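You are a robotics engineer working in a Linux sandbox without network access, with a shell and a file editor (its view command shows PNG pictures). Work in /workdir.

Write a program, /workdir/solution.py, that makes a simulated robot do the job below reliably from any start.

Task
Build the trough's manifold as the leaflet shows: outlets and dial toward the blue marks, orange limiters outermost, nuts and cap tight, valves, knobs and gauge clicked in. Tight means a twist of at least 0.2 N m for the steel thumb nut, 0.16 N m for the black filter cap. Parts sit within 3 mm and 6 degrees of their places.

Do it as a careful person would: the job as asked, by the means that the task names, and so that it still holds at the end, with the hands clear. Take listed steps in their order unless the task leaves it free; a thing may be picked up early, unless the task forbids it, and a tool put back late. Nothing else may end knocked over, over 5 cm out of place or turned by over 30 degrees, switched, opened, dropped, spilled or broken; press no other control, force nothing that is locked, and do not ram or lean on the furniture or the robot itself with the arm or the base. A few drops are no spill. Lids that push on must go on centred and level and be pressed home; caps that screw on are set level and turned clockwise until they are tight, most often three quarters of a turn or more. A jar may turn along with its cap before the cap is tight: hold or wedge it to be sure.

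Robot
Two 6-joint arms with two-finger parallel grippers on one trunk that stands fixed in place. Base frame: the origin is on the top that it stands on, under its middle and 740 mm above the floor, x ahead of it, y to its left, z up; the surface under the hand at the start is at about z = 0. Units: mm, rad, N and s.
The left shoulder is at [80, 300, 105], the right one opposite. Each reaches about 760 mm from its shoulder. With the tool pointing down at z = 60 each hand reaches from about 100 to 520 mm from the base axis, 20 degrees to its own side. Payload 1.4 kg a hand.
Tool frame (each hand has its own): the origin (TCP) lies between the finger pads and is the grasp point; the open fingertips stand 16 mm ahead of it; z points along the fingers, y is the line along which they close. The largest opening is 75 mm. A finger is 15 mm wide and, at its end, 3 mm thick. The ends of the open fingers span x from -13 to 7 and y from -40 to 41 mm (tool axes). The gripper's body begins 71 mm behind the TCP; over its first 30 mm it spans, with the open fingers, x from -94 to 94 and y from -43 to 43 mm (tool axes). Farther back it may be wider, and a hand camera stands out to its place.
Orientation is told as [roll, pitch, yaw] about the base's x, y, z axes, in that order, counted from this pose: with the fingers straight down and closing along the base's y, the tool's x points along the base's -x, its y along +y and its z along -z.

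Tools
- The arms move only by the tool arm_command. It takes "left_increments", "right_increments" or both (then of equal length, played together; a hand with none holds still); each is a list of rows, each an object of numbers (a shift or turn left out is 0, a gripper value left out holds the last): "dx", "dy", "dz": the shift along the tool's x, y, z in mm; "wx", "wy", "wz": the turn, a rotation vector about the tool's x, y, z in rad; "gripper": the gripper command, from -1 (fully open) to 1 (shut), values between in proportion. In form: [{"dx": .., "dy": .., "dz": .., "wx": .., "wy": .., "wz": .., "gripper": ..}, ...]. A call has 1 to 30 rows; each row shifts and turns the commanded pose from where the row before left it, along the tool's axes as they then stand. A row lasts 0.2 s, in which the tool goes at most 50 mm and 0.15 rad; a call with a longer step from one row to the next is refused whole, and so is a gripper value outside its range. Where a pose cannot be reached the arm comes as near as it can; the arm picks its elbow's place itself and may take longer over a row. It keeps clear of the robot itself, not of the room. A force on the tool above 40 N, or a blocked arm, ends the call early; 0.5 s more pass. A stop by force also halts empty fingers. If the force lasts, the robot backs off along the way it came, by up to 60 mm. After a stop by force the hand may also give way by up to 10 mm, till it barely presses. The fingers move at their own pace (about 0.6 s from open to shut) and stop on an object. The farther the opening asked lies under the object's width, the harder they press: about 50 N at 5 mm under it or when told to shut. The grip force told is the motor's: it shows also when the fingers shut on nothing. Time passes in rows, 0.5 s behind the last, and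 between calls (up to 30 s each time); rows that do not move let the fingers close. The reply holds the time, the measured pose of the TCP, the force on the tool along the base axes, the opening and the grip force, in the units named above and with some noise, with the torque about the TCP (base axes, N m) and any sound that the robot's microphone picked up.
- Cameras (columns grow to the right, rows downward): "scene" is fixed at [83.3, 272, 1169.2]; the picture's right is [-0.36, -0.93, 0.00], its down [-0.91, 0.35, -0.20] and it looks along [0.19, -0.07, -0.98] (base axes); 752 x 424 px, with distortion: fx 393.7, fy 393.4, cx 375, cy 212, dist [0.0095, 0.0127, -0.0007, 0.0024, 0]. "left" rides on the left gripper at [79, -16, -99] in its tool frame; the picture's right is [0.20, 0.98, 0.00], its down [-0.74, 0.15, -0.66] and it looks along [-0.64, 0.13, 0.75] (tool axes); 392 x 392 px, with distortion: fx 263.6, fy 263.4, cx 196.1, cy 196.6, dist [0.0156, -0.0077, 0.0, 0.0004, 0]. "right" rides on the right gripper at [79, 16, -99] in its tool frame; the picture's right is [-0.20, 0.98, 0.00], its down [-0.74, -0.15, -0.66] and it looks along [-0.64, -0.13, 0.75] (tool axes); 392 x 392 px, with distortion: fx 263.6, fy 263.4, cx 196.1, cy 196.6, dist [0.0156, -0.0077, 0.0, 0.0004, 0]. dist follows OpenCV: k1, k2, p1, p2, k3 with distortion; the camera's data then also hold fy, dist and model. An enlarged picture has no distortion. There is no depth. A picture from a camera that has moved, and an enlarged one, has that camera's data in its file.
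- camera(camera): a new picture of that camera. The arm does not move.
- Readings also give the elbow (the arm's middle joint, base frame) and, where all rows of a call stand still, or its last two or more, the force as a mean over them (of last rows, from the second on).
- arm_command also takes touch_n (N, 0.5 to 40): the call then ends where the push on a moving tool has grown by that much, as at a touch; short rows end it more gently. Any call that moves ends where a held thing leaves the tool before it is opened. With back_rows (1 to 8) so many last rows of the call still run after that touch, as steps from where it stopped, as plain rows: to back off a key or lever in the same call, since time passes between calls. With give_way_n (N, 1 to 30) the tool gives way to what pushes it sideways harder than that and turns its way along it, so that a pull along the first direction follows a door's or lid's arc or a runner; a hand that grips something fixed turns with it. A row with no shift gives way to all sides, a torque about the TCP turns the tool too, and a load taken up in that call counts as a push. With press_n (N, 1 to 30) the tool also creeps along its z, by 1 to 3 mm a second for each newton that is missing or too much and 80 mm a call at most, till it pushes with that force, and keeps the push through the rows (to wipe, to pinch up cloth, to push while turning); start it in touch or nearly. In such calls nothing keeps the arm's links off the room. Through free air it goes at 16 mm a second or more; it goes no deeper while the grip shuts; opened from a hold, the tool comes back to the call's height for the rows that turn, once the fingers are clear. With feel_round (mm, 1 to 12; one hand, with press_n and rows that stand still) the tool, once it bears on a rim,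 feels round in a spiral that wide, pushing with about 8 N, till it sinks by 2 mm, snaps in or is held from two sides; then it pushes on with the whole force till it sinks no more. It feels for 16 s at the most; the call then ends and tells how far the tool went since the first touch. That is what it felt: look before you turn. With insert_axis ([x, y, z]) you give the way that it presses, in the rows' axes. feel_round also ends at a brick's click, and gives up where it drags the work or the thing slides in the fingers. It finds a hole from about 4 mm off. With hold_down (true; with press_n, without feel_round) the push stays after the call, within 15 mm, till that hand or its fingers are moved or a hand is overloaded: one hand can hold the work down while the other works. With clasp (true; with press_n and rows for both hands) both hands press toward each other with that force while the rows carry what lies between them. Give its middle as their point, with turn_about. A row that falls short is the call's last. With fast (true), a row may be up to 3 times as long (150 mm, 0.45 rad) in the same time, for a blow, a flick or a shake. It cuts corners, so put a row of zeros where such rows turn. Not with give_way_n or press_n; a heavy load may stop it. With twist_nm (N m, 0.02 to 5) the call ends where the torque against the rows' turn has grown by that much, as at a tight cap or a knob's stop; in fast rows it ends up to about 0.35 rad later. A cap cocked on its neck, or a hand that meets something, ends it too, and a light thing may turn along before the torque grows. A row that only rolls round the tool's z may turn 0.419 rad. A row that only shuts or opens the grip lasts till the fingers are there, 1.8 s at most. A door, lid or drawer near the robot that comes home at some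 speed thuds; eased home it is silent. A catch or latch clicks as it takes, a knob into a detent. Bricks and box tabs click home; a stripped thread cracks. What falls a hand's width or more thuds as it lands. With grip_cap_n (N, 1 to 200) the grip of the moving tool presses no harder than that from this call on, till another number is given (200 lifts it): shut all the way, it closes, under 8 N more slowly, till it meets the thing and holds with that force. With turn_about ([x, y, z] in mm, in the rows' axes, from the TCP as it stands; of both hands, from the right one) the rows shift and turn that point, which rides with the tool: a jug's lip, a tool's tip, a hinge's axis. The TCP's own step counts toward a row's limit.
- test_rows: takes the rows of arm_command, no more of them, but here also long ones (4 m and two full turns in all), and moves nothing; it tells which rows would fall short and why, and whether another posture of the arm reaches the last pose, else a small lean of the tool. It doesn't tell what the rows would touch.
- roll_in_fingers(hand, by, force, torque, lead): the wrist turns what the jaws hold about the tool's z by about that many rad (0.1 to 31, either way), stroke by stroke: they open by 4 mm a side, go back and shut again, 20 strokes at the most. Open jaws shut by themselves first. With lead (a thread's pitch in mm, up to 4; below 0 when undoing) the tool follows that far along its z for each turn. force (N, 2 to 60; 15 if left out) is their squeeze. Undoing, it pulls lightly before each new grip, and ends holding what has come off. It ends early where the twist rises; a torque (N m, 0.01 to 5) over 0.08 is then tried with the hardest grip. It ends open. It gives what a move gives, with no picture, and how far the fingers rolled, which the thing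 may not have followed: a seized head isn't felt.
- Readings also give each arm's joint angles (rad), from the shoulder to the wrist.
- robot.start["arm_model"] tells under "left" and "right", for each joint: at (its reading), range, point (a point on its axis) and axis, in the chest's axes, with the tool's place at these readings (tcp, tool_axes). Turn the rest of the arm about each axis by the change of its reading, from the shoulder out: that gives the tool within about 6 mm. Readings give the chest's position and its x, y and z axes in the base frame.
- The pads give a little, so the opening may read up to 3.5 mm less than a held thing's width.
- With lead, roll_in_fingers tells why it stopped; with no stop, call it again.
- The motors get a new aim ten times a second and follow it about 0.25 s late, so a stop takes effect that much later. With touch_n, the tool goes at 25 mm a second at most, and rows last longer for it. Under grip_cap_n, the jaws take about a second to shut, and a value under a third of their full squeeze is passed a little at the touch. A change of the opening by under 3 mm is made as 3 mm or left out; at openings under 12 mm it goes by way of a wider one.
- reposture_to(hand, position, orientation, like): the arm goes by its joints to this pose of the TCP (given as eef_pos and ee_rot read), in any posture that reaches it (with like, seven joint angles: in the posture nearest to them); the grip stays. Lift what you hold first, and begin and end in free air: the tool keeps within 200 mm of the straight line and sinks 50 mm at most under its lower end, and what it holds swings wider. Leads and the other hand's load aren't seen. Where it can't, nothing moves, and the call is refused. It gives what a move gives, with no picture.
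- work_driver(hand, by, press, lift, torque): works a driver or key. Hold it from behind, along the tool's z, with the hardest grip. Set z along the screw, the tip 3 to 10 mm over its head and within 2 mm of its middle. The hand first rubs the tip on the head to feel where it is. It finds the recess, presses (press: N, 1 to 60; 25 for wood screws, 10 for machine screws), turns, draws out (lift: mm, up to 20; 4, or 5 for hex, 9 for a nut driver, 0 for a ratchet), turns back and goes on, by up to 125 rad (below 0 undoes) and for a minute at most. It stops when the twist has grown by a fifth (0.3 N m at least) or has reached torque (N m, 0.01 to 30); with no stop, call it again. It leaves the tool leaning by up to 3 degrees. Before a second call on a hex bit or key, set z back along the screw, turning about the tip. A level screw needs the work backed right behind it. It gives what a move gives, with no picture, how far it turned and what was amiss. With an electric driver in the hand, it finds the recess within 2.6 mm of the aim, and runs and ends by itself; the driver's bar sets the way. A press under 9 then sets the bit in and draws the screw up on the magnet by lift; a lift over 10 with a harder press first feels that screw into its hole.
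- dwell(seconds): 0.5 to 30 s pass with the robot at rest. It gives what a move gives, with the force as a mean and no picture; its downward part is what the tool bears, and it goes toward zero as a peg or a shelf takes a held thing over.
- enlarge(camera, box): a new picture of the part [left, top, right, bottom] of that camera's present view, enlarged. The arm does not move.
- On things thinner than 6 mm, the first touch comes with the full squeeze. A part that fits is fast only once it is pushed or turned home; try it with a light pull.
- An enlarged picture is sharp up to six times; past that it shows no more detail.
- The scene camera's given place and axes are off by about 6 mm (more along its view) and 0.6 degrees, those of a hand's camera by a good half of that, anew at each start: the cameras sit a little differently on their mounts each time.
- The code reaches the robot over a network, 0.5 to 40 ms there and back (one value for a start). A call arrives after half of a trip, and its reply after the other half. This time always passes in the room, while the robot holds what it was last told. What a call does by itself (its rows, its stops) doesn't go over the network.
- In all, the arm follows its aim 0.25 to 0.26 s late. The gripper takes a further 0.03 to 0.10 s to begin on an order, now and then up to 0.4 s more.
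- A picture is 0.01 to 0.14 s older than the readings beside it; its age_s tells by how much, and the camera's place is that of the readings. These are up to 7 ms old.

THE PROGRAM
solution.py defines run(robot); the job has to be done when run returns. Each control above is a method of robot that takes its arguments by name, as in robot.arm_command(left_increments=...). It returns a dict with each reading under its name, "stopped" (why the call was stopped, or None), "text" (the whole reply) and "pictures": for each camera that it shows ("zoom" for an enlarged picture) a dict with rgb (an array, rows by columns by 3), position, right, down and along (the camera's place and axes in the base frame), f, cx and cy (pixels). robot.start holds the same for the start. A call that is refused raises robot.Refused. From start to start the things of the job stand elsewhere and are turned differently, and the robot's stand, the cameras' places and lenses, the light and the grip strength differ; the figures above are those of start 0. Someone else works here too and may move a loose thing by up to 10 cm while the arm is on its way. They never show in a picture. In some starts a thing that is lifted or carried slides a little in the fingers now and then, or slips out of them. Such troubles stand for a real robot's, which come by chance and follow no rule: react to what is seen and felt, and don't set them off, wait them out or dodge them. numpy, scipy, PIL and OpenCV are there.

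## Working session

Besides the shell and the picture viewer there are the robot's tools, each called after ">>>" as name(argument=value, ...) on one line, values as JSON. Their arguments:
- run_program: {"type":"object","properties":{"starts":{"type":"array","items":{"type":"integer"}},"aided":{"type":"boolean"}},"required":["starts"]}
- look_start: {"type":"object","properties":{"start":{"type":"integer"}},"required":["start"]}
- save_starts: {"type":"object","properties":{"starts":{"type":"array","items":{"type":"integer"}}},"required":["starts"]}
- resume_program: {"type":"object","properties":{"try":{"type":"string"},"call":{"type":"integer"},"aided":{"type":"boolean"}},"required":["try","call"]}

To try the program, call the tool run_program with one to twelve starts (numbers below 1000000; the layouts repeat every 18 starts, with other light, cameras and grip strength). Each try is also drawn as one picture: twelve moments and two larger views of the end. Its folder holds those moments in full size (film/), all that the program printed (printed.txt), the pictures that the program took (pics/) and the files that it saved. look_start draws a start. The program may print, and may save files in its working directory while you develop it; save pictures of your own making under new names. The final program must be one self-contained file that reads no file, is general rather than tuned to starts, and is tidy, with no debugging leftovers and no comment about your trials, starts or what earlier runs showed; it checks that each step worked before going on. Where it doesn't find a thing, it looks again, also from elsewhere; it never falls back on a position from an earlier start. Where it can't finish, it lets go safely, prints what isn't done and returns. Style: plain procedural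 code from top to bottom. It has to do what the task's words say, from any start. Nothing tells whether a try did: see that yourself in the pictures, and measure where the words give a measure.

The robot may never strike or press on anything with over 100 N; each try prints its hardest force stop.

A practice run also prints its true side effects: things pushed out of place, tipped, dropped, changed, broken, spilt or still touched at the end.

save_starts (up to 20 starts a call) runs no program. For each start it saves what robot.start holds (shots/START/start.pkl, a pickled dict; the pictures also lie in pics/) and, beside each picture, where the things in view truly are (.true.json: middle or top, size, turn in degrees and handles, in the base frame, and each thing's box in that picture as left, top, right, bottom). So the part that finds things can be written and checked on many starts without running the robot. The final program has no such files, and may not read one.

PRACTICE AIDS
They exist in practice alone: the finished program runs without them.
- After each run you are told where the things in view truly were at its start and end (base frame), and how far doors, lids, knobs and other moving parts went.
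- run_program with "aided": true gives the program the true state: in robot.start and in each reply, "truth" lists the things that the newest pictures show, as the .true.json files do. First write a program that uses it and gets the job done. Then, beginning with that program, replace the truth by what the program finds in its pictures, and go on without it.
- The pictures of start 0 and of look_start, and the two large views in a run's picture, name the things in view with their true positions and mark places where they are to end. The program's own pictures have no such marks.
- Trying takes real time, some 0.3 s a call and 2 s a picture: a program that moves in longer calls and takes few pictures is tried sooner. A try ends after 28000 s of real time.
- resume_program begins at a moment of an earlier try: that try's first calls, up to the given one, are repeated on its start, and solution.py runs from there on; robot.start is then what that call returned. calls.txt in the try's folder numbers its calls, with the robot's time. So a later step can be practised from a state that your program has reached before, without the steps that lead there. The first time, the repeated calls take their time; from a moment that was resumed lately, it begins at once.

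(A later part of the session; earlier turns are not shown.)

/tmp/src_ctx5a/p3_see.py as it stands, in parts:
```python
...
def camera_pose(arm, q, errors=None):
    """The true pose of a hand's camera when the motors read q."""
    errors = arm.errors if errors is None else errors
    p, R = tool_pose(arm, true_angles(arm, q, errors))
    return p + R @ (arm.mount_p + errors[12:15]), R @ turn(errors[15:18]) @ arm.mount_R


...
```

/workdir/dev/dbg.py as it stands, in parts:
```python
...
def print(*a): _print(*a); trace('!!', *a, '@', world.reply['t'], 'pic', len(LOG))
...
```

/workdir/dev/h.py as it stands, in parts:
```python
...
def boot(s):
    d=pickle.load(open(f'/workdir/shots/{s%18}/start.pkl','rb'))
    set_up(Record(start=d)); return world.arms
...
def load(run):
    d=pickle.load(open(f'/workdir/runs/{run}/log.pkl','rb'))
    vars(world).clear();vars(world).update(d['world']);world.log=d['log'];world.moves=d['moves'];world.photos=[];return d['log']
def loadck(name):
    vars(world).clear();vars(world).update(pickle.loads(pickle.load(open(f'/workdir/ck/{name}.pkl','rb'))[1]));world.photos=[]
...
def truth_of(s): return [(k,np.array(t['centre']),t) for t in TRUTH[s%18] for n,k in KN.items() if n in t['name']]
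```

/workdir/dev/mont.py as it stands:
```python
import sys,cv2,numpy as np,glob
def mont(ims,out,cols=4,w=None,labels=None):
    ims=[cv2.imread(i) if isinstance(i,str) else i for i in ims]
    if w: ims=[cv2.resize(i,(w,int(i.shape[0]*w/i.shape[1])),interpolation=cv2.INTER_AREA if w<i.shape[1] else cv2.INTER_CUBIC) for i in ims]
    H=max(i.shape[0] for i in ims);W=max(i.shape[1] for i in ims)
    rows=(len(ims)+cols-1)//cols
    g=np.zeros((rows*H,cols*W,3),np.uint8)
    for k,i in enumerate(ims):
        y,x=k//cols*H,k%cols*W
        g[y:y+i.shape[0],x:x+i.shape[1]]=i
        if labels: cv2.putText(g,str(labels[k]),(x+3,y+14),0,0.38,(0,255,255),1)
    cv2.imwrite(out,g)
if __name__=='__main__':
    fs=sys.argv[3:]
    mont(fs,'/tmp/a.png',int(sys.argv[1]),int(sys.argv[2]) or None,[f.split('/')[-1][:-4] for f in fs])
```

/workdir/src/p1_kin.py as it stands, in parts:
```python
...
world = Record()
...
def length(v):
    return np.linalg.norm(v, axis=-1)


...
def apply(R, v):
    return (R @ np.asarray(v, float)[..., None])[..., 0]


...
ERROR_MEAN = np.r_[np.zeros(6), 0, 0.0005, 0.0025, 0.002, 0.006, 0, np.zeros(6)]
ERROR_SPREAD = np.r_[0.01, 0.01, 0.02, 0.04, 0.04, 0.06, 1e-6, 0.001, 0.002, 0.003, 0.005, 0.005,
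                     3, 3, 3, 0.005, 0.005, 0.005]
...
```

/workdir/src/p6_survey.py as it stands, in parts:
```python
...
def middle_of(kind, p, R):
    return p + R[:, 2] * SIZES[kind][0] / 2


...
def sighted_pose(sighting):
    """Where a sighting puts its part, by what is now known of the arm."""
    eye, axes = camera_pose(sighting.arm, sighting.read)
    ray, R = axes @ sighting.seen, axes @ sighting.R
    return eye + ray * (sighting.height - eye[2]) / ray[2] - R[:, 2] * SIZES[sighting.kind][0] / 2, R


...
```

```bash
cd /workdir && cat > /tmp/c1.py <<'EOF'
import sys; sys.path.insert(0,'dev')
from h import *
np.set_printoptions(precision=3)
for s in (12,15,4,8):
    d=pickle.load(open(f'/workdir/shots/{s}/start.pkl','rb'))
    print(s,d['chest position'],d['chest axes'])
    for n in ('left','right'):
        m=d['arm_model'][n]
        print(n,[ (j['point']) for j in m['joints'][:2]] if 'joints' in m else {k:v for k,v in m.items()})
    boot(s)
    for a in world.arms: print(a.read,d[a.name+'_joint angles'],d[a.name+'_eef_pos'])
    print(d['pictures']['scene']['position'])
EOF
python /tmp/c1.py | cut -c1-700
```

```text
12 [0.0, 0.0, 105.0] [[1.0, 0.0, 0.0], [0.0, 1.0, 0.0], [0.0, 0.0, 1.0]]
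left {'at': [0.00838, 0.43773, 0.0, 1.34146, 1.36432, 1.56242, 0.01047], 'range': [[-2.58309, 3.01942], [-1.53589, 2.05949], [0.0, 0.0], [0.03491, 3.05433], [-1.53589, 1.53589], [0.03491, 3.10669], [-2.05949, 2.05949]], 'point': [[60.0, 300.0, -40.9], [80.0, 299.8, 0.0], [80.0, 299.8, 0.0], [191.9, 298.9, 239.1], [444.0, 296.8, 247.2], [483.4, 296.5, 173.1], [443.8, 296.5, 137.9]], 'axis': [[0.0, 0.0, -1.0], [0.0083, 1.0, 0.0], [0.0, 0.0, 0.0], [0.0083, 1.0, 0.0], [0.0083, 1.0, 0.0], [1.0, -0.0083, -0.002], [0.002, 0.0083, 1.0]], 'slides': [False, False, False, False, False, False, False], 'tcp': [399.5, 295.3, 6.9], 'tool_axes': [[-1.0, -0.0022, 0.002], [-0.0023, 1.0, -0.0083], [-0.002, -0.
right {'at': [0.0082, 0.45291, 0.0, 1.27392, 1.44862, 1.55788, 0.01134], 'range': [[-2.58309, 3.01942], [-1.53589, 2.05949], [0.0, 0.0], [0.03491, 3.05433], [-1.53589, 1.53589], [0.03491, 3.10669], [-2.05949, 2.05949]], 'point': [[60.0, -300.0, -40.9], [80.0, -299.8, 0.0], [80.0, -299.8, 0.0], [195.5, -298.9, 237.4], [446.8, -296.8, 258.6], [483.8, -296.5, 183.3], [443.1, -296.4, 149.4]], 'axis': [[0.0, 0.0, 1.0], [-0.0082, 1.0, 0.0], [0.0, 0.0, 0.0], [-0.0082, 1.0, 0.0], [-0.0082, 1.0, 0.0], [-0.9994, -0.0082, 0.0338], [-0.0339, 0.0127, -0.9993]], 'slides': [False, False, False, False, False, False, False], 'tcp': [394.7, -294.6, 20.0], 'tool_axes': [[-0.9994, 0.0032, 0.034], [0.0036, 0.999
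[-0.008  0.438  1.341  1.365  0.009 -0.01 ] [0.009, 0.438, 0.0, 1.342, 1.365, 1.562, 0.01] [399.6, 295.3, 112.0]
[ 0.008  0.451  1.276  1.447 -0.012  0.011] [0.009, 0.452, 0.0, 1.274, 1.449, 1.559, 0.01] [394.5, -294.6, 125.0]
[-363.  -502.1  472.8]
15 [0.1, 0.1, 104.8] [[1.0, 0.0, 0.0], [0.0, 1.0, 0.0], [0.0, 0.0, 1.0]]
left {'at': [0.0089, 0.4372, 0.0, 1.33797, 1.37392, 1.56102, 0.01134], 'range': [[-2.58309, 3.01942], [-1.53589, 2.05949], [0.0, 0.0], [0.03491, 3.05433], [-1.53589, 1.53589], [0.03491, 3.10669], [-2.05949, 2.05949]], 'point': [[60.0, 300.0, -40.9], [80.0, 299.8, 0.0], [80.0, 299.8, 0.0], [191.8, 298.8, 239.2], [443.8, 296.6, 248.2], [482.8, 296.2, 173.9], [443.0, 296.2, 138.9]], 'axis': [[0.0, 0.0, -1.0], [0.0089, 1.0, 0.0], [0.0, 0.0, 0.0], [0.0089, 1.0, 0.0], [0.0089, 1.0, 0.0], [0.9999, -0.0089, -0.0076], [0.0077, 0.0097, 0.9999]], 'slides': [False, False, False, False, False, False, False], 'tcp': [398.0, 294.9, 8.3], 'tool_axes': [[-1.0, -0.0025, 0.0077], [-0.0025, 1.0, -0.0097], [-0.0
right {'at': [0.00873, 0.42918, 0.0, 1.28875, 1.41546, 1.55928, 0.011], 'range': [[-2.58309, 3.01942], [-1.53589, 2.05949], [0.0, 0.0], [0.03491, 3.05433], [-1.53589, 1.53589], [0.03491, 3.10669], [-2.05949, 2.05949]], 'point': [[60.0, -300.0, -40.9], [80.0, -299.8, 0.0], [80.0, -299.8, 0.0], [189.8, -298.8, 240.1], [441.0, -296.6, 263.5], [481.1, -296.3, 189.8], [441.9, -296.2, 154.2]], 'axis': [[0.0, 0.0, 1.0], [-0.0088, 1.0, 0.0], [0.0, 0.0, 0.0], [-0.0088, 1.0, 0.0], [-0.0088, 1.0, 0.0], [-0.9999, -0.0088, -0.0082], [0.0081, 0.0116, -0.9999]], 'slides': [False, False, False, False, False, False, False], 'tcp': [398.9, -294.6, 22.9], 'tool_axes': [[-1.0, 0.0022, -0.008], [0.0021, 0.9999, 
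[-0.009  0.436  1.339  1.373  0.01  -0.011] [0.009, 0.436, 0.0, 1.339, 1.374, 1.56, 0.012] [397.9, 294.8, 113.3]
[ 0.009  0.428  1.29   1.414 -0.012  0.01 ] [0.009, 0.429, 0.0, 1.288, 1.415, 1.559, 0.01] [398.9, -294.5, 127.9]
[  57.9    6.3 1163. ]
4 [-0.0, -0.1, 105.2] [[1.0, 0.0, 0.0], [0.0, 1.0, 0.0], [0.0, 0.0, 1.0]]
left {'at': [0.0089, 0.44104, 0.0, 1.28439, 1.42576, 1.56085, 0.01152], 'range': [[-2.58309, 3.01942], [-1.53589, 2.05949], [0.0, 0.0], [0.03491, 3.05433], [-1.53589, 1.53589], [0.03491, 3.10669], [-2.05949, 2.05949]], 'point': [[60.0, 300.0, -40.9], [80.0, 299.8, 0.0], [80.0, 299.8, 0.0], [192.7, 298.8, 238.8], [444.0, 296.5, 260.3], [482.8, 296.2, 185.9], [442.9, 296.2, 151.0]], 'axis': [[0.0, 0.0, -1.0], [0.0089, 1.0, 0.0], [0.0, 0.0, 0.0], [0.0089, 1.0, 0.0], [0.0089, 1.0, 0.0], [0.9999, -0.0089, -0.0096], [0.0097, 0.0098, 0.9999]], 'slides': [False, False, False, False, False, False, False], 'tcp': [397.7, 294.8, 20.5], 'tool_axes': [[-1.0, -0.0025, 0.0097], [-0.0026, 0.9999, -0.0098], 
right {'at': [0.00768, 0.44995, 0.0, 1.26589, 1.45805, 1.56172, 0.01082], 'range': [[-2.58309, 3.01942], [-1.53589, 2.05949], [0.0, 0.0], [0.03491, 3.05433], [-1.53589, 1.53589], [0.03491, 3.10669], [-2.05949, 2.05949]], 'point': [[60.0, -300.0, -40.9], [80.0, -299.8, 0.0], [80.0, -299.8, 0.0], [194.8, -298.9, 237.8], [445.9, -297.0, 261.7], [483.0, -296.8, 186.5], [442.4, -296.8, 152.5]], 'axis': [[0.0, 0.0, 1.0], [-0.0076, 1.0, 0.0], [0.0, 0.0, 0.0], [-0.0076, 1.0, 0.0], [-0.0076, 1.0, 0.0], [-0.9995, -0.0076, 0.0322], [-0.0323, 0.0087, -0.9994]], 'slides': [False, False, False, False, False, False, False], 'tcp': [394.2, -295.5, 23.0], 'tool_axes': [[-0.9995, 0.0032, 0.0323], [0.0035, 1.0
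[-0.009  0.441  1.285  1.425  0.011 -0.011] [0.009, 0.442, 0.0, 1.285, 1.426, 1.56, 0.012] [397.6, 294.7, 125.3]
[ 0.007  0.452  1.264  1.459 -0.009  0.01 ] [0.007, 0.45, 0.0, 1.265, 1.457, 1.562, 0.01] [394.4, -295.5, 127.9]
[  40.3  199.1 1154. ]
8 [-0.0, 0.0, 105.2] [[1.0, 0.0, 0.0], [0.0, 1.0, 0.0], [0.0, 0.0, 1.0]]
left {'at': [-0.84648, 0.07365, 0.0, 1.79298, 1.27426, 1.58144, -0.84387], 'range': [[-2.58309, 3.01942], [-1.53589, 2.05949], [0.0, 0.0], [0.03491, 3.05433], [-1.53589, 1.53589], [0.03491, 3.10669], [-2.05949, 2.05949]], 'point': [[60.0, 300.0, -40.9], [73.3, 315.0, 0.0], [73.3, 315.0, 0.0], [86.2, 329.5, 263.3], [253.0, 518.2, 249.3], [279.2, 547.8, 175.3], [252.8, 518.5, 140.0]], 'axis': [[0.0, 0.0, -1.0], [-0.749, 0.6626, 0.0], [0.0, 0.0, 0.0], [-0.749, 0.6626, 0.0], [-0.749, 0.6626, 0.0], [0.6626, 0.749, 0.0006], [0.0075, -0.0075, 0.9999]], 'slides': [False, False, False, False, False, False, False], 'tcp': [207.8, 519.3, 9.3], 'tool_axes': [[-1.0, -0.0027, 0.0075], [-0.0027, 1.0, 0.007
right {'at': [0.00803, 0.45693, 0.0, 1.28317, 1.42628, 1.56312, 0.01222], 'range': [[-2.58309, 3.01942], [-1.53589, 2.05949], [0.0, 0.0], [0.03491, 3.05433], [-1.53589, 1.53589], [0.03491, 3.10669], [-2.05949, 2.05949]], 'point': [[60.0, -300.0, -40.9], [80.0, -299.8, 0.0], [80.0, -299.8, 0.0], [196.5, -298.9, 237.0], [448.0, -296.9, 254.8], [485.7, -296.6, 179.9], [445.3, -296.6, 145.6]], 'axis': [[0.0, 0.0, 1.0], [-0.008, 1.0, 0.0], [0.0, 0.0, 0.0], [-0.008, 1.0, 0.0], [-0.008, 1.0, 0.0], [-0.9997, -0.008, 0.0248], [-0.0249, 0.0075, -0.9997]], 'slides': [False, False, False, False, False, False, False], 'tcp': [398.1, -295.5, 15.7], 'tool_axes': [[-0.9997, 0.0041, 0.0249], [0.0043, 1.0, 0.
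[ 0.847  0.073  1.794  1.274 -0.01   0.844] [-0.846, 0.073, 0.0, 1.792, 1.274, 1.581, -0.843] [207.7, 519.2, 114.1]
[ 0.008  0.456  1.284  1.425 -0.007  0.012] [0.009, 0.457, 0.0, 1.283, 1.426, 1.564, 0.012] [398.1, -295.6, 120.7]
[  -6.7 -707.3  433. ]
```

```bash
cd /workdir && cat > /tmp/c2.py <<'EOF'
import sys; sys.path.insert(0,'dev')
from h import *
np.set_printoptions(precision=1)
for s in (1,2,3,4,6,8,9,12,13,14,15,16):
    loadck(f'032_start{s}_00end'); T=truth_of(s); Rb=world.board.R
    for arm in world.arms:
        S=[];G=[]
        for g in world.sightings:
            if g.arm is arm and g.landmark:
                m=middle_of(g.kind,*sighted_pose(g))@Rb
                c=[t for k,t,_ in T if k==g.kind and length((t-m)[:2])<25]
                if c: S.append(g);G.append(c[0])
        G=np.array(G);reads=np.array([g.read for g in S]);seen=np.array([g.seen for g in S]);h=np.array([g.height for g in S])
        out=[]
        for sp in (1e-3,20):
            def f(x):
                e=ERROR_MEAN+ERROR_SPREAD*x[:18]
                p,R=camera_pose(arm,reads,e);p=p+np.r_[x[18:20]*sp,0];rays=apply(R,seen);sc=(h-p[:,2])/rays[:,2]
                return np.r_[((p+rays*sc[:,None]-G)[:,:2]/0.7).ravel(),(sc-1)/0.005,x]
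            r=least_squares(f,np.zeros(20),loss='soft_l1')
            e=length(r.fun[:2*len(S)].reshape(-1,2))*0.7
            out.append(f'med {np.median(e):.1f} cost {r.cost:.0f} shift {r.x[18:]*sp} q0 {r.x[0]*10:.0f}')
        print(s,arm.name[0],len(S),' | '.join(out))
EOF
python /tmp/c2.py
```

```text
1 l 30 med 4.5 cost 302 shift [ 0. -0.] q0 -9 | med 0.5 cost 76 shift [ 5.3 -8.1] q0 -13
1 r 30 med 1.5 cost 78 shift [0. 0.] q0 -4 | med 1.1 cost 58 shift [2.6 4.9] q0 -0
2 l 23 med 4.1 cost 177 shift [ 0. -0.] q0 28 | med 1.2 cost 44 shift [8.4 2. ] q0 9
2 r 56 med 4.4 cost 449 shift [ 0. -0.] q0 -15 | med 0.9 cost 106 shift [18.1 -1.7] q0 20
3 l 31 med 1.0 cost 106 shift [-0.  0.] q0 24 | med 1.0 cost 83 shift [-2.4  2.6] q0 29
3 r 48 med 1.9 cost 284 shift [0. 0.] q0 -8 | med 0.7 cost 74 shift [18.7  2.3] q0 2
4 l 49 med 1.8 cost 199 shift [0. 0.] q0 11 | med 1.0 cost 110 shift [4.5 1.5] q0 4
4 r 59 med 2.7 cost 328 shift [-0. -0.] q0 7 | med 1.0 cost 153 shift [-11.4   0.8] q0 -1
6 l 33 med 2.9 cost 393 shift [ 0. -0.] q0 65 | med 0.6 cost 35 shift [23.6  0. ] q0 1
6 r 34 med 5.4 cost 274 shift [ 0. -0.] q0 -20 | med 1.2 cost 67 shift [ 9.4 -2.3] q0 6
8 l 40 med 1.7 cost 108 shift [0. 0.] q0 6 | med 1.4 cost 103 shift [1.3 1.4] q0 3
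8 r 41 med 1.8 cost 144 shift [0. 0.] q0 -1 | med 0.8 cost 93 shift [2.4 4.6] q0 0
9 l 34 med 2.4 cost 187 shift [0. 0.] q0 17 | med 1.0 cost 70 shift [8.7 1.9] q0 1
9 r 57 med 0.9 cost 116 shift [-0. -0.] q0 1 | med 0.5 cost 56 shift [-5.   0.2] q0 -4
12 l 61 med 5.7 cost 1121 shift [ 0. -0.] q0 13 | med 1.4 cost 190 shift [21.   0.6] q0 -7
12 r 65 med 2.7 cost 378 shift [-0. -0.] q0 -1 | med 0.6 cost 108 shift [-10.3  -3.1] q0 -4
13 l 31 med 1.5 cost 124 shift [ 0. -0.] q0 24 | med 1.1 cost 77 shift [ 3.9 -1.5] q0 12
13 r 47 med 1.4 cost 138 shift [-0. -0.] q0 8 | med 0.7 cost 88 shift [-4.8 -1.3] q0 3
14 l 29 med 1.1 cost 136 shift [ 0. -0.] q0 13 | med 0.6 cost 71 shift [ 5.8 -0.1] q0 2
14 r 40 med 1.6 cost 179 shift [0. 0.] q0 -22 | med 0.8 cost 71 shift [10.2  1.3] q0 -10
15 l 52 med 1.7 cost 182 shift [ 0. -0.] q0 11 | med 1.2 cost 110 shift [ 4.3 -0.1] q0 6
15 r 67 med 5.7 cost 694 shift [0. 0.] q0 -24 | med 0.9 cost 128 shift [22.5  1.8] q0 -2
16 l 26 med 1.6 cost 145 shift [0. 0.] q0 16 | med 0.8 cost 53 shift [9.9 0.3] q0 5
16 r 39 med 2.2 cost 167 shift [-0.  0.] q0 19 | med 1.0 cost 72 shift [-5.1  1.9] q0 10
```

```bash
cd /workdir; ls; wc -l src/*.py dev/*.py; cat dev/mk.sh
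```

```text
ck
dev
pics
runs
shots
solution.py
src
start0
   144 src/p1_kin.py
   296 src/p2_move.py
   330 src/p3_see.py
    58 src/p4_parts.py
    95 src/p5_setup.py
   399 src/p6_survey.py
   159 src/p7_plan.py
   285 src/p8_handle.py
   366 src/p9_job.py
    50 dev/base.py
    73 dev/cal1.py
    26 dev/cal2.py
    34 dev/cal3.py
    46 dev/cal4.py
     7 dev/cks.py
    74 dev/dbg.py
    26 dev/e1.py
    25 dev/e2.py
    17 dev/e3.py
     7 dev/e4.py
    29 dev/e5.py
    20 dev/e6.py
     6 dev/ed.py
    45 dev/h.py
    33 dev/kin.py
    20 dev/lint.py
    15 dev/mont.py
    18 dev/ortho.py
    24 dev/parfit.py
     1 dev/s0.py
    31 dev/shapefit.py
    16 dev/sv.py
    20 dev/tr.py
    41 dev/vis.py
    15 dev/x.py
  2851 total
#!/bin/bash
cd /workdir; cat src/p*.py dev/dbg.py "$@" > solution.py
```

```bash
cd /workdir; cat src/p1*.py src/p2*.py
```

```text
"""Builds the trough's manifold with two arms and their hand cameras.

Units are mm, rad and N. A pose is a place p and a matrix R whose columns are its axes.
"""
from types import SimpleNamespace as Record

import cv2
import numpy as np
from scipy.optimize import least_squares
from scipy.spatial.transform import Rotation

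X, Y, Z = np.eye(3)
DOWN = np.diag([-1.0, 1.0, -1.0])
world = Record()


class Trouble(Exception):
    """A step did not work."""


# ---------------------------------------------------------------- geometry

def unit(v):
    return v / np.maximum(np.linalg.norm(v, axis=-1, keepdims=True), 1e-9)


def length(v):
    return np.linalg.norm(v, axis=-1)


def rot(axis, angle):
    """Turns about base axis 0, 1 or 2, for one angle or many."""
    angle = np.asarray(angle, float)
    R = np.zeros(angle.shape + (3, 3))
    i, j = (axis + 1) % 3, (axis + 2) % 3
    R[..., axis, axis] = 1
    R[..., i, i] = R[..., j, j] = np.cos(angle)
    R[..., j, i] = np.sin(angle)
    R[..., i, j] = -np.sin(angle)
    return R


def turn(vector):
    return Rotation.from_rotvec(vector).as_matrix()


def turn_vector(R):
    return Rotation.from_matrix(R).as_rotvec()


def apply(R, v):
    return (R @ np.asarray(v, float)[..., None])[..., 0]


def wrap(angle):
    return (angle + np.pi) % (2 * np.pi) - np.pi


def heading(v):
    return np.arctan2(v[..., 1], v[..., 0])


# ---------------------------------------------------------------- kinematics

# Joints: base, shoulder, elbow, wrist pitch, wrist yaw, roll.
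LOW = np.array([-2.55, -1.3, 0.38, -1.51, -1.5, -2.03])
HIGH = np.array([2.55, 2.02, 3.02, 1.51, 1.5, 2.03])
SHOULDER, UPPER, FORE, WRIST = [20, 0, 105], [0, 0, 264], [-60, 0, 245], [0, 0, 74]
TOOL = np.array([44, 0, 166.3])
MASS = np.array([1.4, 1.0, 0.7, 0.8])
CARRIED_BY = np.array([[1, 1, 1, 1], [1, 1, 1, 1], [0, 1, 1, 1],
                       [0, 0, 1, 1], [0, 0, 0, 1], [0, 0, 0, 1]])

# An arm's errors: 6 joint offsets, 6 sags per N m, the camera's shift and turn on its mount.
ERROR_MEAN = np.r_[np.zeros(6), 0, 0.0005, 0.0025, 0.002, 0.006, 0, np.zeros(6)]
ERROR_SPREAD = np.r_[0.01, 0.01, 0.02, 0.04, 0.04, 0.06, 1e-6, 0.001, 0.002, 0.003, 0.005, 0.005,
                     3, 3, 3, 0.005, 0.005, 0.005]


def chain(arm, q):
    """The joints' places and axes and the tool's pose, for one set of angles or many."""
    q = np.asarray(q, float)
    base = rot(2, q[..., 0])
    upper = base @ rot(1, q[..., 1])
    fore = upper @ rot(1, q[..., 2])
    wrist = fore @ rot(1, q[..., 3])
    R = wrist @ rot(0, q[..., 4]) @ rot(2, q[..., 5])
    shoulder = arm.base + base @ SHOULDER
    elbow = shoulder + upper @ UPPER
    pitch = elbow + fore @ FORE
    yaw = pitch + wrist @ WRIST
    places = np.stack([arm.base + 0 * yaw, shoulder, elbow, pitch, yaw, yaw], -2)
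    across = base[..., 1]
    axes = np.stack([base[..., 2], across, across, across, wrist[..., 0], R[..., 2]], -2)
    return places, axes, yaw + R @ TOOL, R


def tool_pose(arm, q):
    return chain(arm, q)[2:]


def solve(arm, p, R):
    """The joint angles for a tool pose (or many); not a number where it is out of reach."""
    w = p - R @ TOOL - arm.base
    base = heading(w)
    local = rot(2, -base) @ R
    slope = np.arctan2(local[..., 0, 2], local[..., 2, 2]) % (2 * np.pi)
    r = length(w[..., :2]) - SHOULDER[0] - WRIST[2] * np.sin(slope)
    z = w[..., 2] - SHOULDER[2] - WRIST[2] * np.cos(slope)
    a, b = UPPER[2], length(FORE)
    with np.errstate(invalid="ignore"):
        bend = np.arccos((r * r + z * z - a * a - b * b) / (2 * a * b))
    shoulder = np.arctan2(r, z) - np.arctan2(b * np.sin(bend), a + b * np.cos(bend))
    elbow = bend - np.arctan2(FORE[0], FORE[2])
    return np.stack([base, shoulder, elbow, slope - shoulder - elbow,
                     -np.arcsin(np.clip(local[..., 1, 2], -1, 1)),
                     np.arctan2(local[..., 1, 0], local[..., 1, 1])], -1)


def weight_torques(arm, q):
    places, axes, p, R = chain(arm, q)
    middles = np.stack([places[..., 1:3, :].mean(-2), places[..., 2:4, :].mean(-2),
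                        places[..., 4, :], p + R @ [-40, 0, -110]], -2)
    levers = middles[..., None, :, :] - places[..., :, None, :]
    moments = (levers * (CARRIED_BY * MASS)[..., None]).sum(-2)
    return (np.cross(moments, -0.00981 * Z) * axes).sum(-1)


def true_angles(arm, q, errors=None):
    """Where the joints truly stand when the motors read q."""
    errors = arm.errors if errors is None else errors
    return q + errors[:6] + errors[6:12] * weight_torques(arm, q)


def motor_angles(arm, q):
    """What the motors have to read for the joints to stand truly at q."""
    guess = q - (true_angles(arm, q) - q)
    return guess - (true_angles(arm, guess) - q)


def joint_margin(arm, q):
    """How far the nearest joint is from its stop; below 0 where it can't be reached."""
    q = motor_angles(arm, q)
    return np.nan_to_num(np.minimum(q - LOW, HIGH - q).min(-1), nan=-1)


# ---------------------------------------------------------------- what the arms must not hit

# Balls that fill a finger: x, z, radius, and the gap they should keep.
FINGER_BALLS = np.array([
    [5.5, 14.5, 1.5, 0], [0, 14.5, 1.5, 0], [-6.5, 14.5, 1.5, 0],
    [4.5, 6, 2.5, 0], [-4, 6, 2.5, 0], [-13, 6, 2.5, 1], [4, -2, 3, 0], [-8, -2, 3, 0], [-19, -2, 3, 1],
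    [3, -10, 4, 0], [-11, -10, 4, 0], [-25, -10, 4, 2], [1, -22, 6, 1], [-16, -22, 6, 1], [-33, -22, 6, 2],
    [-1, -36, 8, 2], [-22, -36, 8, 2], [-44, -36, 8, 3], [-3, -52, 10, 3], [-30, -52, 10, 3],
    [-58, -52, 10, 3], [-4, -66, 11, 3], [-74, -60, 10, 3], [-89, -64, 10, 3]])
# Balls round the gripper's body and its camera: x, y toward the camera's side, z, radius.
BODY_BALLS = np.array([
    [-22, 22, -84, 30], [-22, -22, -84, 30], [-68, 22, -84, 30], [-68, -22, -84, 30],
    [-44, 0, -120, 42], [-44, 0, -165, 48], [79, 16, -99, 26], [48, 13, -112, 16], [18, 10, -124, 16]])
PARKED = np.array([0, -0.75, 1.75, 1.4, 0, 0])
LEAFLET_FOOT, LEAFLET_LEAN, LEAFLET_HALF = 210, 0.7, 210


def hand_balls(arm, width, load):
    """Middles (in the tool's axes) and radii of the hand and of what it carries."""
    x, z, radius, gap = FINGER_BALLS.T
    fingers = [np.stack([x, side * (width / 2 + radius), z, radius + gap], 1) for side in (1, -1)]
    balls = np.vstack(fingers + [BODY_BALLS * [1, -arm.side, 1, 1]] + ([] if load is None else [load]))
    return balls[:, :3], balls[:, 3]


def arm_balls(arm, q, width, load=None):
    """Middles and radii of the hand, its load, the forearm and the upper arm."""
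    places, _, p, R = chain(arm, q)
    middles, radii = hand_balls(arm, width, load)
    hand = p[..., None, :] + middles @ np.swapaxes(R, -1, -2)
    weights = np.array([[0, 0, 1], [0, .25, .75], [0, .5, .5], [0, .75, .25], [0, 1, 0],
                        [.2, .8, 0], [.4, .6, 0], [.6, .4, 0], [.8, .2, 0], [1, 0, 0]])
    return np.concatenate([hand, weights @ places[..., 1:4, :]], -2), np.r_[radii, [50] * 5, [42] * 5]


def block(a, b, radius, top):
    """An obstacle: all that lies within radius of the stretch a-b, up to a height."""
    return np.r_[a[:2], b[:2], radius, top]


def block_gaps(points, blocks):
    """The distance of each point to the nearest block, or 99 if that is less."""
    flat = points.reshape(-1, 3)
    gap = np.full(len(flat), 99.0)
    x, y, z = np.ascontiguousarray(flat.T)
    for ax, ay, bx, by, radius, top in blocks:
        dx, dy = bx - ax, by - ay
        near = np.flatnonzero((z < top + 80) & (abs(x - ax - dx / 2) < abs(dx) / 2 + radius + 80)
                              & (abs(y - ay - dy / 2) < abs(dy) / 2 + radius + 80))
        u, v = x[near] - ax, y[near] - ay
        along = np.clip((u * dx + v * dy) / (dx * dx + dy * dy + 1e-9), 0, 1)
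        beside, above = np.hypot(u - along * dx, v - along * dy) - radius, z[near] - top
        outside = np.hypot(np.maximum(beside, 0), np.maximum(above, 0))
        gap[near] = np.minimum(gap[near], outside + np.minimum(np.maximum(beside, above), 0))
    return gap.reshape(points.shape[:-1])


def room_gaps(points):
    """The distance of each point to the bench top, the walls and the leaflet."""
    gap = points[..., 2]
    if world.bench is None:
        return gap
    x, y, z = np.moveaxis((points - world.bench.p) @ world.bench.R, -1, 0)
    before = (LEAFLET_FOOT - 6 + LEAFLET_LEAN * z - x) / np.hypot(1, LEAFLET_LEAN)
    leaflet = np.maximum(np.maximum(before, abs(y - world.leaflet_y) - LEAFLET_HALF - 5), z - 280)
    return np.minimum(np.minimum(gap, leaflet), np.minimum(570 - y, 400 - x))


def clearance(arm, q, width, load=None, skip=()):
    """The least gap between the arm and anything else, the other arm being parked."""
    middles, radii = arm_balls(arm, q, width, load)
    gaps = np.minimum(room_gaps(middles), block_gaps(middles, obstacles(skip))) - radii
    coarse = np.r_[1, 15, 23, 25, 39, 47:len(radii)]
    hand = coarse[:-10]
    own = length(middles[..., hand, None, :] - middles[..., None, -5:, :]) - radii[hand, None] - radii[-5:] - 8
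    other_middles, other_radii = (balls[len(FINGER_BALLS) * 2 - 1:] for balls in arm_balls(arm.other, PARKED, 75))
    other = length(middles[..., coarse, None, :] - other_middles) - radii[coarse, None] - other_radii - 25
    refused = [150 * (abs(q - posture).max(-1) - 0.2) for posture in arm.refused]
    return np.min([gaps[..., :-3].min(-1), own.min((-1, -2)), other.min((-1, -2))] + refused, 0)


def room_for(arm, p, R, width, load=None, skip=()):
    """Joint angles and clearance for many tool poses; the clearance is -99 where out of reach."""
    q = solve(arm, p, R)
    gap = np.full(len(q), -99.0)
    reached = joint_margin(arm, q) > 0
    if reached.any():
        gap[reached] = clearance(arm, q[reached], width, load, skip)
    return q, gap


# ---------------------------------------------------------------- moving

STICTION = np.array([0.007, 0.016, 0.015, 0.012, 0.009, 0.008])
STIFFNESS = np.array([80, 80, 80, 10, 10, 10]) * 1000.0
SHOULDER_JOINT = np.eye(6)[1]


def take_readings(reply):
    """Keeps what a reply tells of both arms."""
    for arm in world.arms:
        R = Rotation.from_euler("xyz", reply[arm.name + "_ee_rot"]).as_matrix() @ DOWN
        arm.read = solve(arm, np.array(reply[arm.name + "_eef_pos"]), R)
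        arm.width, arm.squeeze = reply[arm.name + "_grip_width"], reply[arm.name + "_grip_force"]
        locate(arm)
    world.reply = reply
    world.heard += reply["text"]


def locate(arm):
    """Works out where the hand truly is."""
    arm.q = true_angles(arm, arm.read)
    arm.p, arm.R = tool_pose(arm, arm.q)


def rows_between(arm, a, b, stride):
    """Rows that take the command from the motor angles a to b."""
    (pa, pb), (Ra, Rb) = tool_pose(arm, [a, b])
    count = max(length(pb - pa) / stride, length(turn_vector(Ra.T @ Rb)) / 0.14, abs(b - a).max() / 0.2)
    for count in range(int(count) + 1, 999):
        p, R = tool_pose(arm, np.linspace(a, b, count + 1))
        back = np.swapaxes(R[:-1], 1, 2)
        shifts, turns = apply(back, np.diff(p, axis=0)), turn_vector(back @ R[1:])
        if length(shifts).max() < 49 and length(turns).max() < 0.148:
            return [dict(zip(("dx", "dy", "dz", "wx", "wy", "wz"), map(float, row)))
                    for row in np.hstack([shifts, turns])]


def command(arm, rows, **options):
    """Plays rows and tells whether they ran to their end; if not, the arm goes on from where it stands."""
    take_readings(world.robot.arm_command(**{arm.name + "_increments": rows}, **options))
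    if "robot's body" in world.reply["text"]:
        arm.refused.append(arm.q)
    if world.reply["stopped"] or "out of reach" in world.reply["text"]:
        trace("  halted", world.reply["stopped"], [l for l in world.reply["text"].split("\n") if "reach" in l], arm.read.round(2).tolist())
        arm.aim = arm.read.copy()
        return False
    return True


def send(arm, aims, stride=45, opening=None):
    """Leads the motors through the given angles."""
    rows = []
    for aim in aims:
        rows += rows_between(arm, arm.aim, aim, stride)
        arm.aim = np.array(aim)
    if opening is not None:
        rows[0]["gripper"] = float(1 - opening / 37.5)
    calls = -(-len(rows) // 30)
    for i in range(calls):
        some = rows[i * len(rows) // calls:(i + 1) * len(rows) // calls]
        if not command(arm, some):
            raise Trouble(world.reply["stopped"] or "the %s arm fell short" % arm.name)


def set_opening(arm, opening, squeeze=200):
    """Moves the fingers alone."""
    command(arm, [{"gripper": float(1 - opening / 37.5)}], grip_cap_n=squeeze)


def rest(seconds):
    take_readings(world.robot.dwell(seconds=seconds))


def aim_for(arm, q, push=0.0):
    """The command that holds the joints truly at q, bearing the load and pushing down with a force."""
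    places, axes, p, _ = chain(arm, q)
    push = push - (WEIGHTS[arm.held.part.kind] if arm.held else 0)
    return motor_angles(arm, q) + (np.cross(p[..., None, :] - places, -push * Z) * axes).sum(-1) / STIFFNESS


def line_to(arm, p, R=None, step=12):
    """True joint angles along the straight way from the tool's pose to another."""
    vector = np.zeros(3) if R is None else turn_vector(arm.R.T @ R)
    share = np.linspace(0, 1, int(max(length(p - arm.p) / step, length(vector) / 0.13)) + 2)[1:, None]
    return solve(arm, arm.p + share * (p - arm.p), arm.R @ turn(share * vector))


def glide(arm, path, push=0.0, **options):
    """Goes along true joint angles as far as they can be reached, making up for the joints' friction."""
    path = path[:np.cumprod(joint_margin(arm, path) > -0.02).sum()]
    if len(path):
        steps = np.diff(np.vstack([arm.q, path]), axis=0)
        send(arm, aim_for(arm, path, push) + 0.8 * STICTION * np.tanh(steps / 0.003), **options)


def way_is_clear(arm, stations, width, load):
    """Whether the joints can run from station to station; near its ends the gap may be smaller."""
    q = np.vstack([np.linspace(a, b, int(abs(b - a).max() / 0.05) + 2)
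                   for a, b in zip(stations, stations[1:])])
    if joint_margin(arm, q).min() < -0.03:
        return False
    gap = clearance(arm, q, width, load)
    run = np.r_[0, np.cumsum(length(np.diff(tool_pose(arm, q)[0], axis=0)))]
    needed = np.minimum(gap[0] - 3 + 0.15 * run, gap[-1] - 3 + 0.15 * (run[-1] - run))
    return bool((gap > np.minimum(needed, 22)).all())


def travel(arm, goal, opening=None):
    """Takes the arm through free air to the true joint angles goal."""
    if joint_margin(arm, goal) < -0.03:
        raise Trouble("a pose is out of reach")
    if goal is not PARKED and world.bench is not None:
        park(arm.other)
    start, load = arm.q, load_balls(arm)
    width = max(arm.width, opening or 0)

    def raised(q, lift):
        return q - SHOULDER_JOINT * lift / max(length(tool_pose(arm, q)[0][:2] - arm.base[:2]), 200)

    def drawn_in(q):
        return np.r_[q[0], PARKED[1:4], q[4:] * [0.3, 1]]

    ways = [[start, goal]]
    ways += [[start, raised(start, a), raised(goal, b), goal]
             for a, b in ((30, 30), (70, 30), (30, 70), (80, 80), (130, 130), (190, 190))]
    ways += [[start, raised(start, a), drawn_in(start), drawn_in(goal), raised(goal, b), goal]
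             for a in (70, 0) for b in (70, 0)]
    for _ in range(60):
        middle = np.clip((start + goal) / 2 + world.random.normal(0, 0.45, 6), LOW + 0.1, HIGH - 0.1)
        lifts = world.random.uniform(0, 110, 2)
        ways.append([start, raised(start, lifts[0]), middle, raised(goal, lifts[1]), goal])
    for way in ways:
        if way_is_clear(arm, way, width, load):
            return send(arm, aim_for(arm, np.array(way[1:])), opening=opening)
    raise Trouble("no free way for the %s arm" % arm.name)


def park(arm):
    """Draws the arm in, high over its own base."""
    if abs(arm.q - PARKED).max() > 0.2:
        travel(arm, PARKED)


def settle(arm, q):
    """Goes to the true angles q with a dying shake that frees the joints from their friction.

    Where they then come to rest also tells where the command really is.
    """
    aim = aim_for(arm, q)
    swings = np.linspace(1.7, 0.3, 10) * (-1.0) ** np.arange(10)
    send(arm, [aim], stride=14)
    send(arm, [aim + s * STICTION * [1, 1, -1, 1, 1, 1] for s in swings] + [aim])
    arm.aim = aim + 0.7 * (arm.q - q)
    trace("  settled", arm.p - tool_pose(arm, q)[0], ((arm.q - q) * 1000).round())


def reach_of(arm, q):
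    """How far the tool goes down for one rad of the shoulder."""
    places, axes, p, _ = chain(arm, q)
    return -np.cross(axes[..., 1, :], p - places[..., 1, :])[..., 2]


def over(arm, q, height):
    """The angles so much higher up: straight up where the arm can, else by the shoulder alone."""
    p, R = tool_pose(arm, q)
    straight = solve(arm, p + height * Z, R)
    swung = q - SHOULDER_JOINT * (height / np.maximum(reach_of(arm, q), 60))[..., None]
    return np.where((joint_margin(arm, straight) > 0.02)[..., None] & (straight[..., 2:3] > 0.6), straight, swung)


def poise(arm, p, R, height, within):
    """Comes to rest so high over a pose that the shoulder alone can take the hand down to it."""
    q = solve(arm, p, R)
    if joint_margin(arm, q) < -0.01:
        raise Trouble("a pose is out of reach")
    for attempt in range(4):
        lowered = tool_pose(arm, arm.q + SHOULDER_JOINT * (arm.p[2] - p[2]) / reach_of(arm, q))
        miss = length((lowered[0] - p)[:2]) + 100 * abs(turn_vector(lowered[1] @ R.T)[2])
        if miss < within * (1 + attempt / 4) and abs(arm.p[2] - p[2] - height) < 4:
            return
        settle(arm, q - SHOULDER_JOINT * height / reach_of(arm, q))


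def sink(arm, height, tries=3):
    """Lowers the tool to a height by the shoulder alone. Returns how far above it the tool ends."""
    for attempt in range(tries):
        left = arm.p[2] - height
        if left > 0.7:
            aim = arm.aim + SHOULDER_JOINT * left / reach_of(arm, arm.q)
            aim[1] += 0 if attempt else aim_for(arm, arm.q)[1] - arm.aim[1] + 0.8 * STICTION[1]
            send(arm, [aim], stride=5)
    return arm.p[2] - height


def rise(arm, height):
    way = over(arm, arm.q, height) - arm.q
    glide(arm, arm.q + way * [[0.1], [0.4], [1]], stride=20)


def push_down(arm, q, force):
    """Presses down, or pulls up, with a force on what the hand touches at the true angles q."""
    aim = aim_for(arm, q, force)
    send(arm, [aim + 0.8 * STICTION * np.tanh((aim - aim_for(arm, q)) / STICTION)], stride=10)
```

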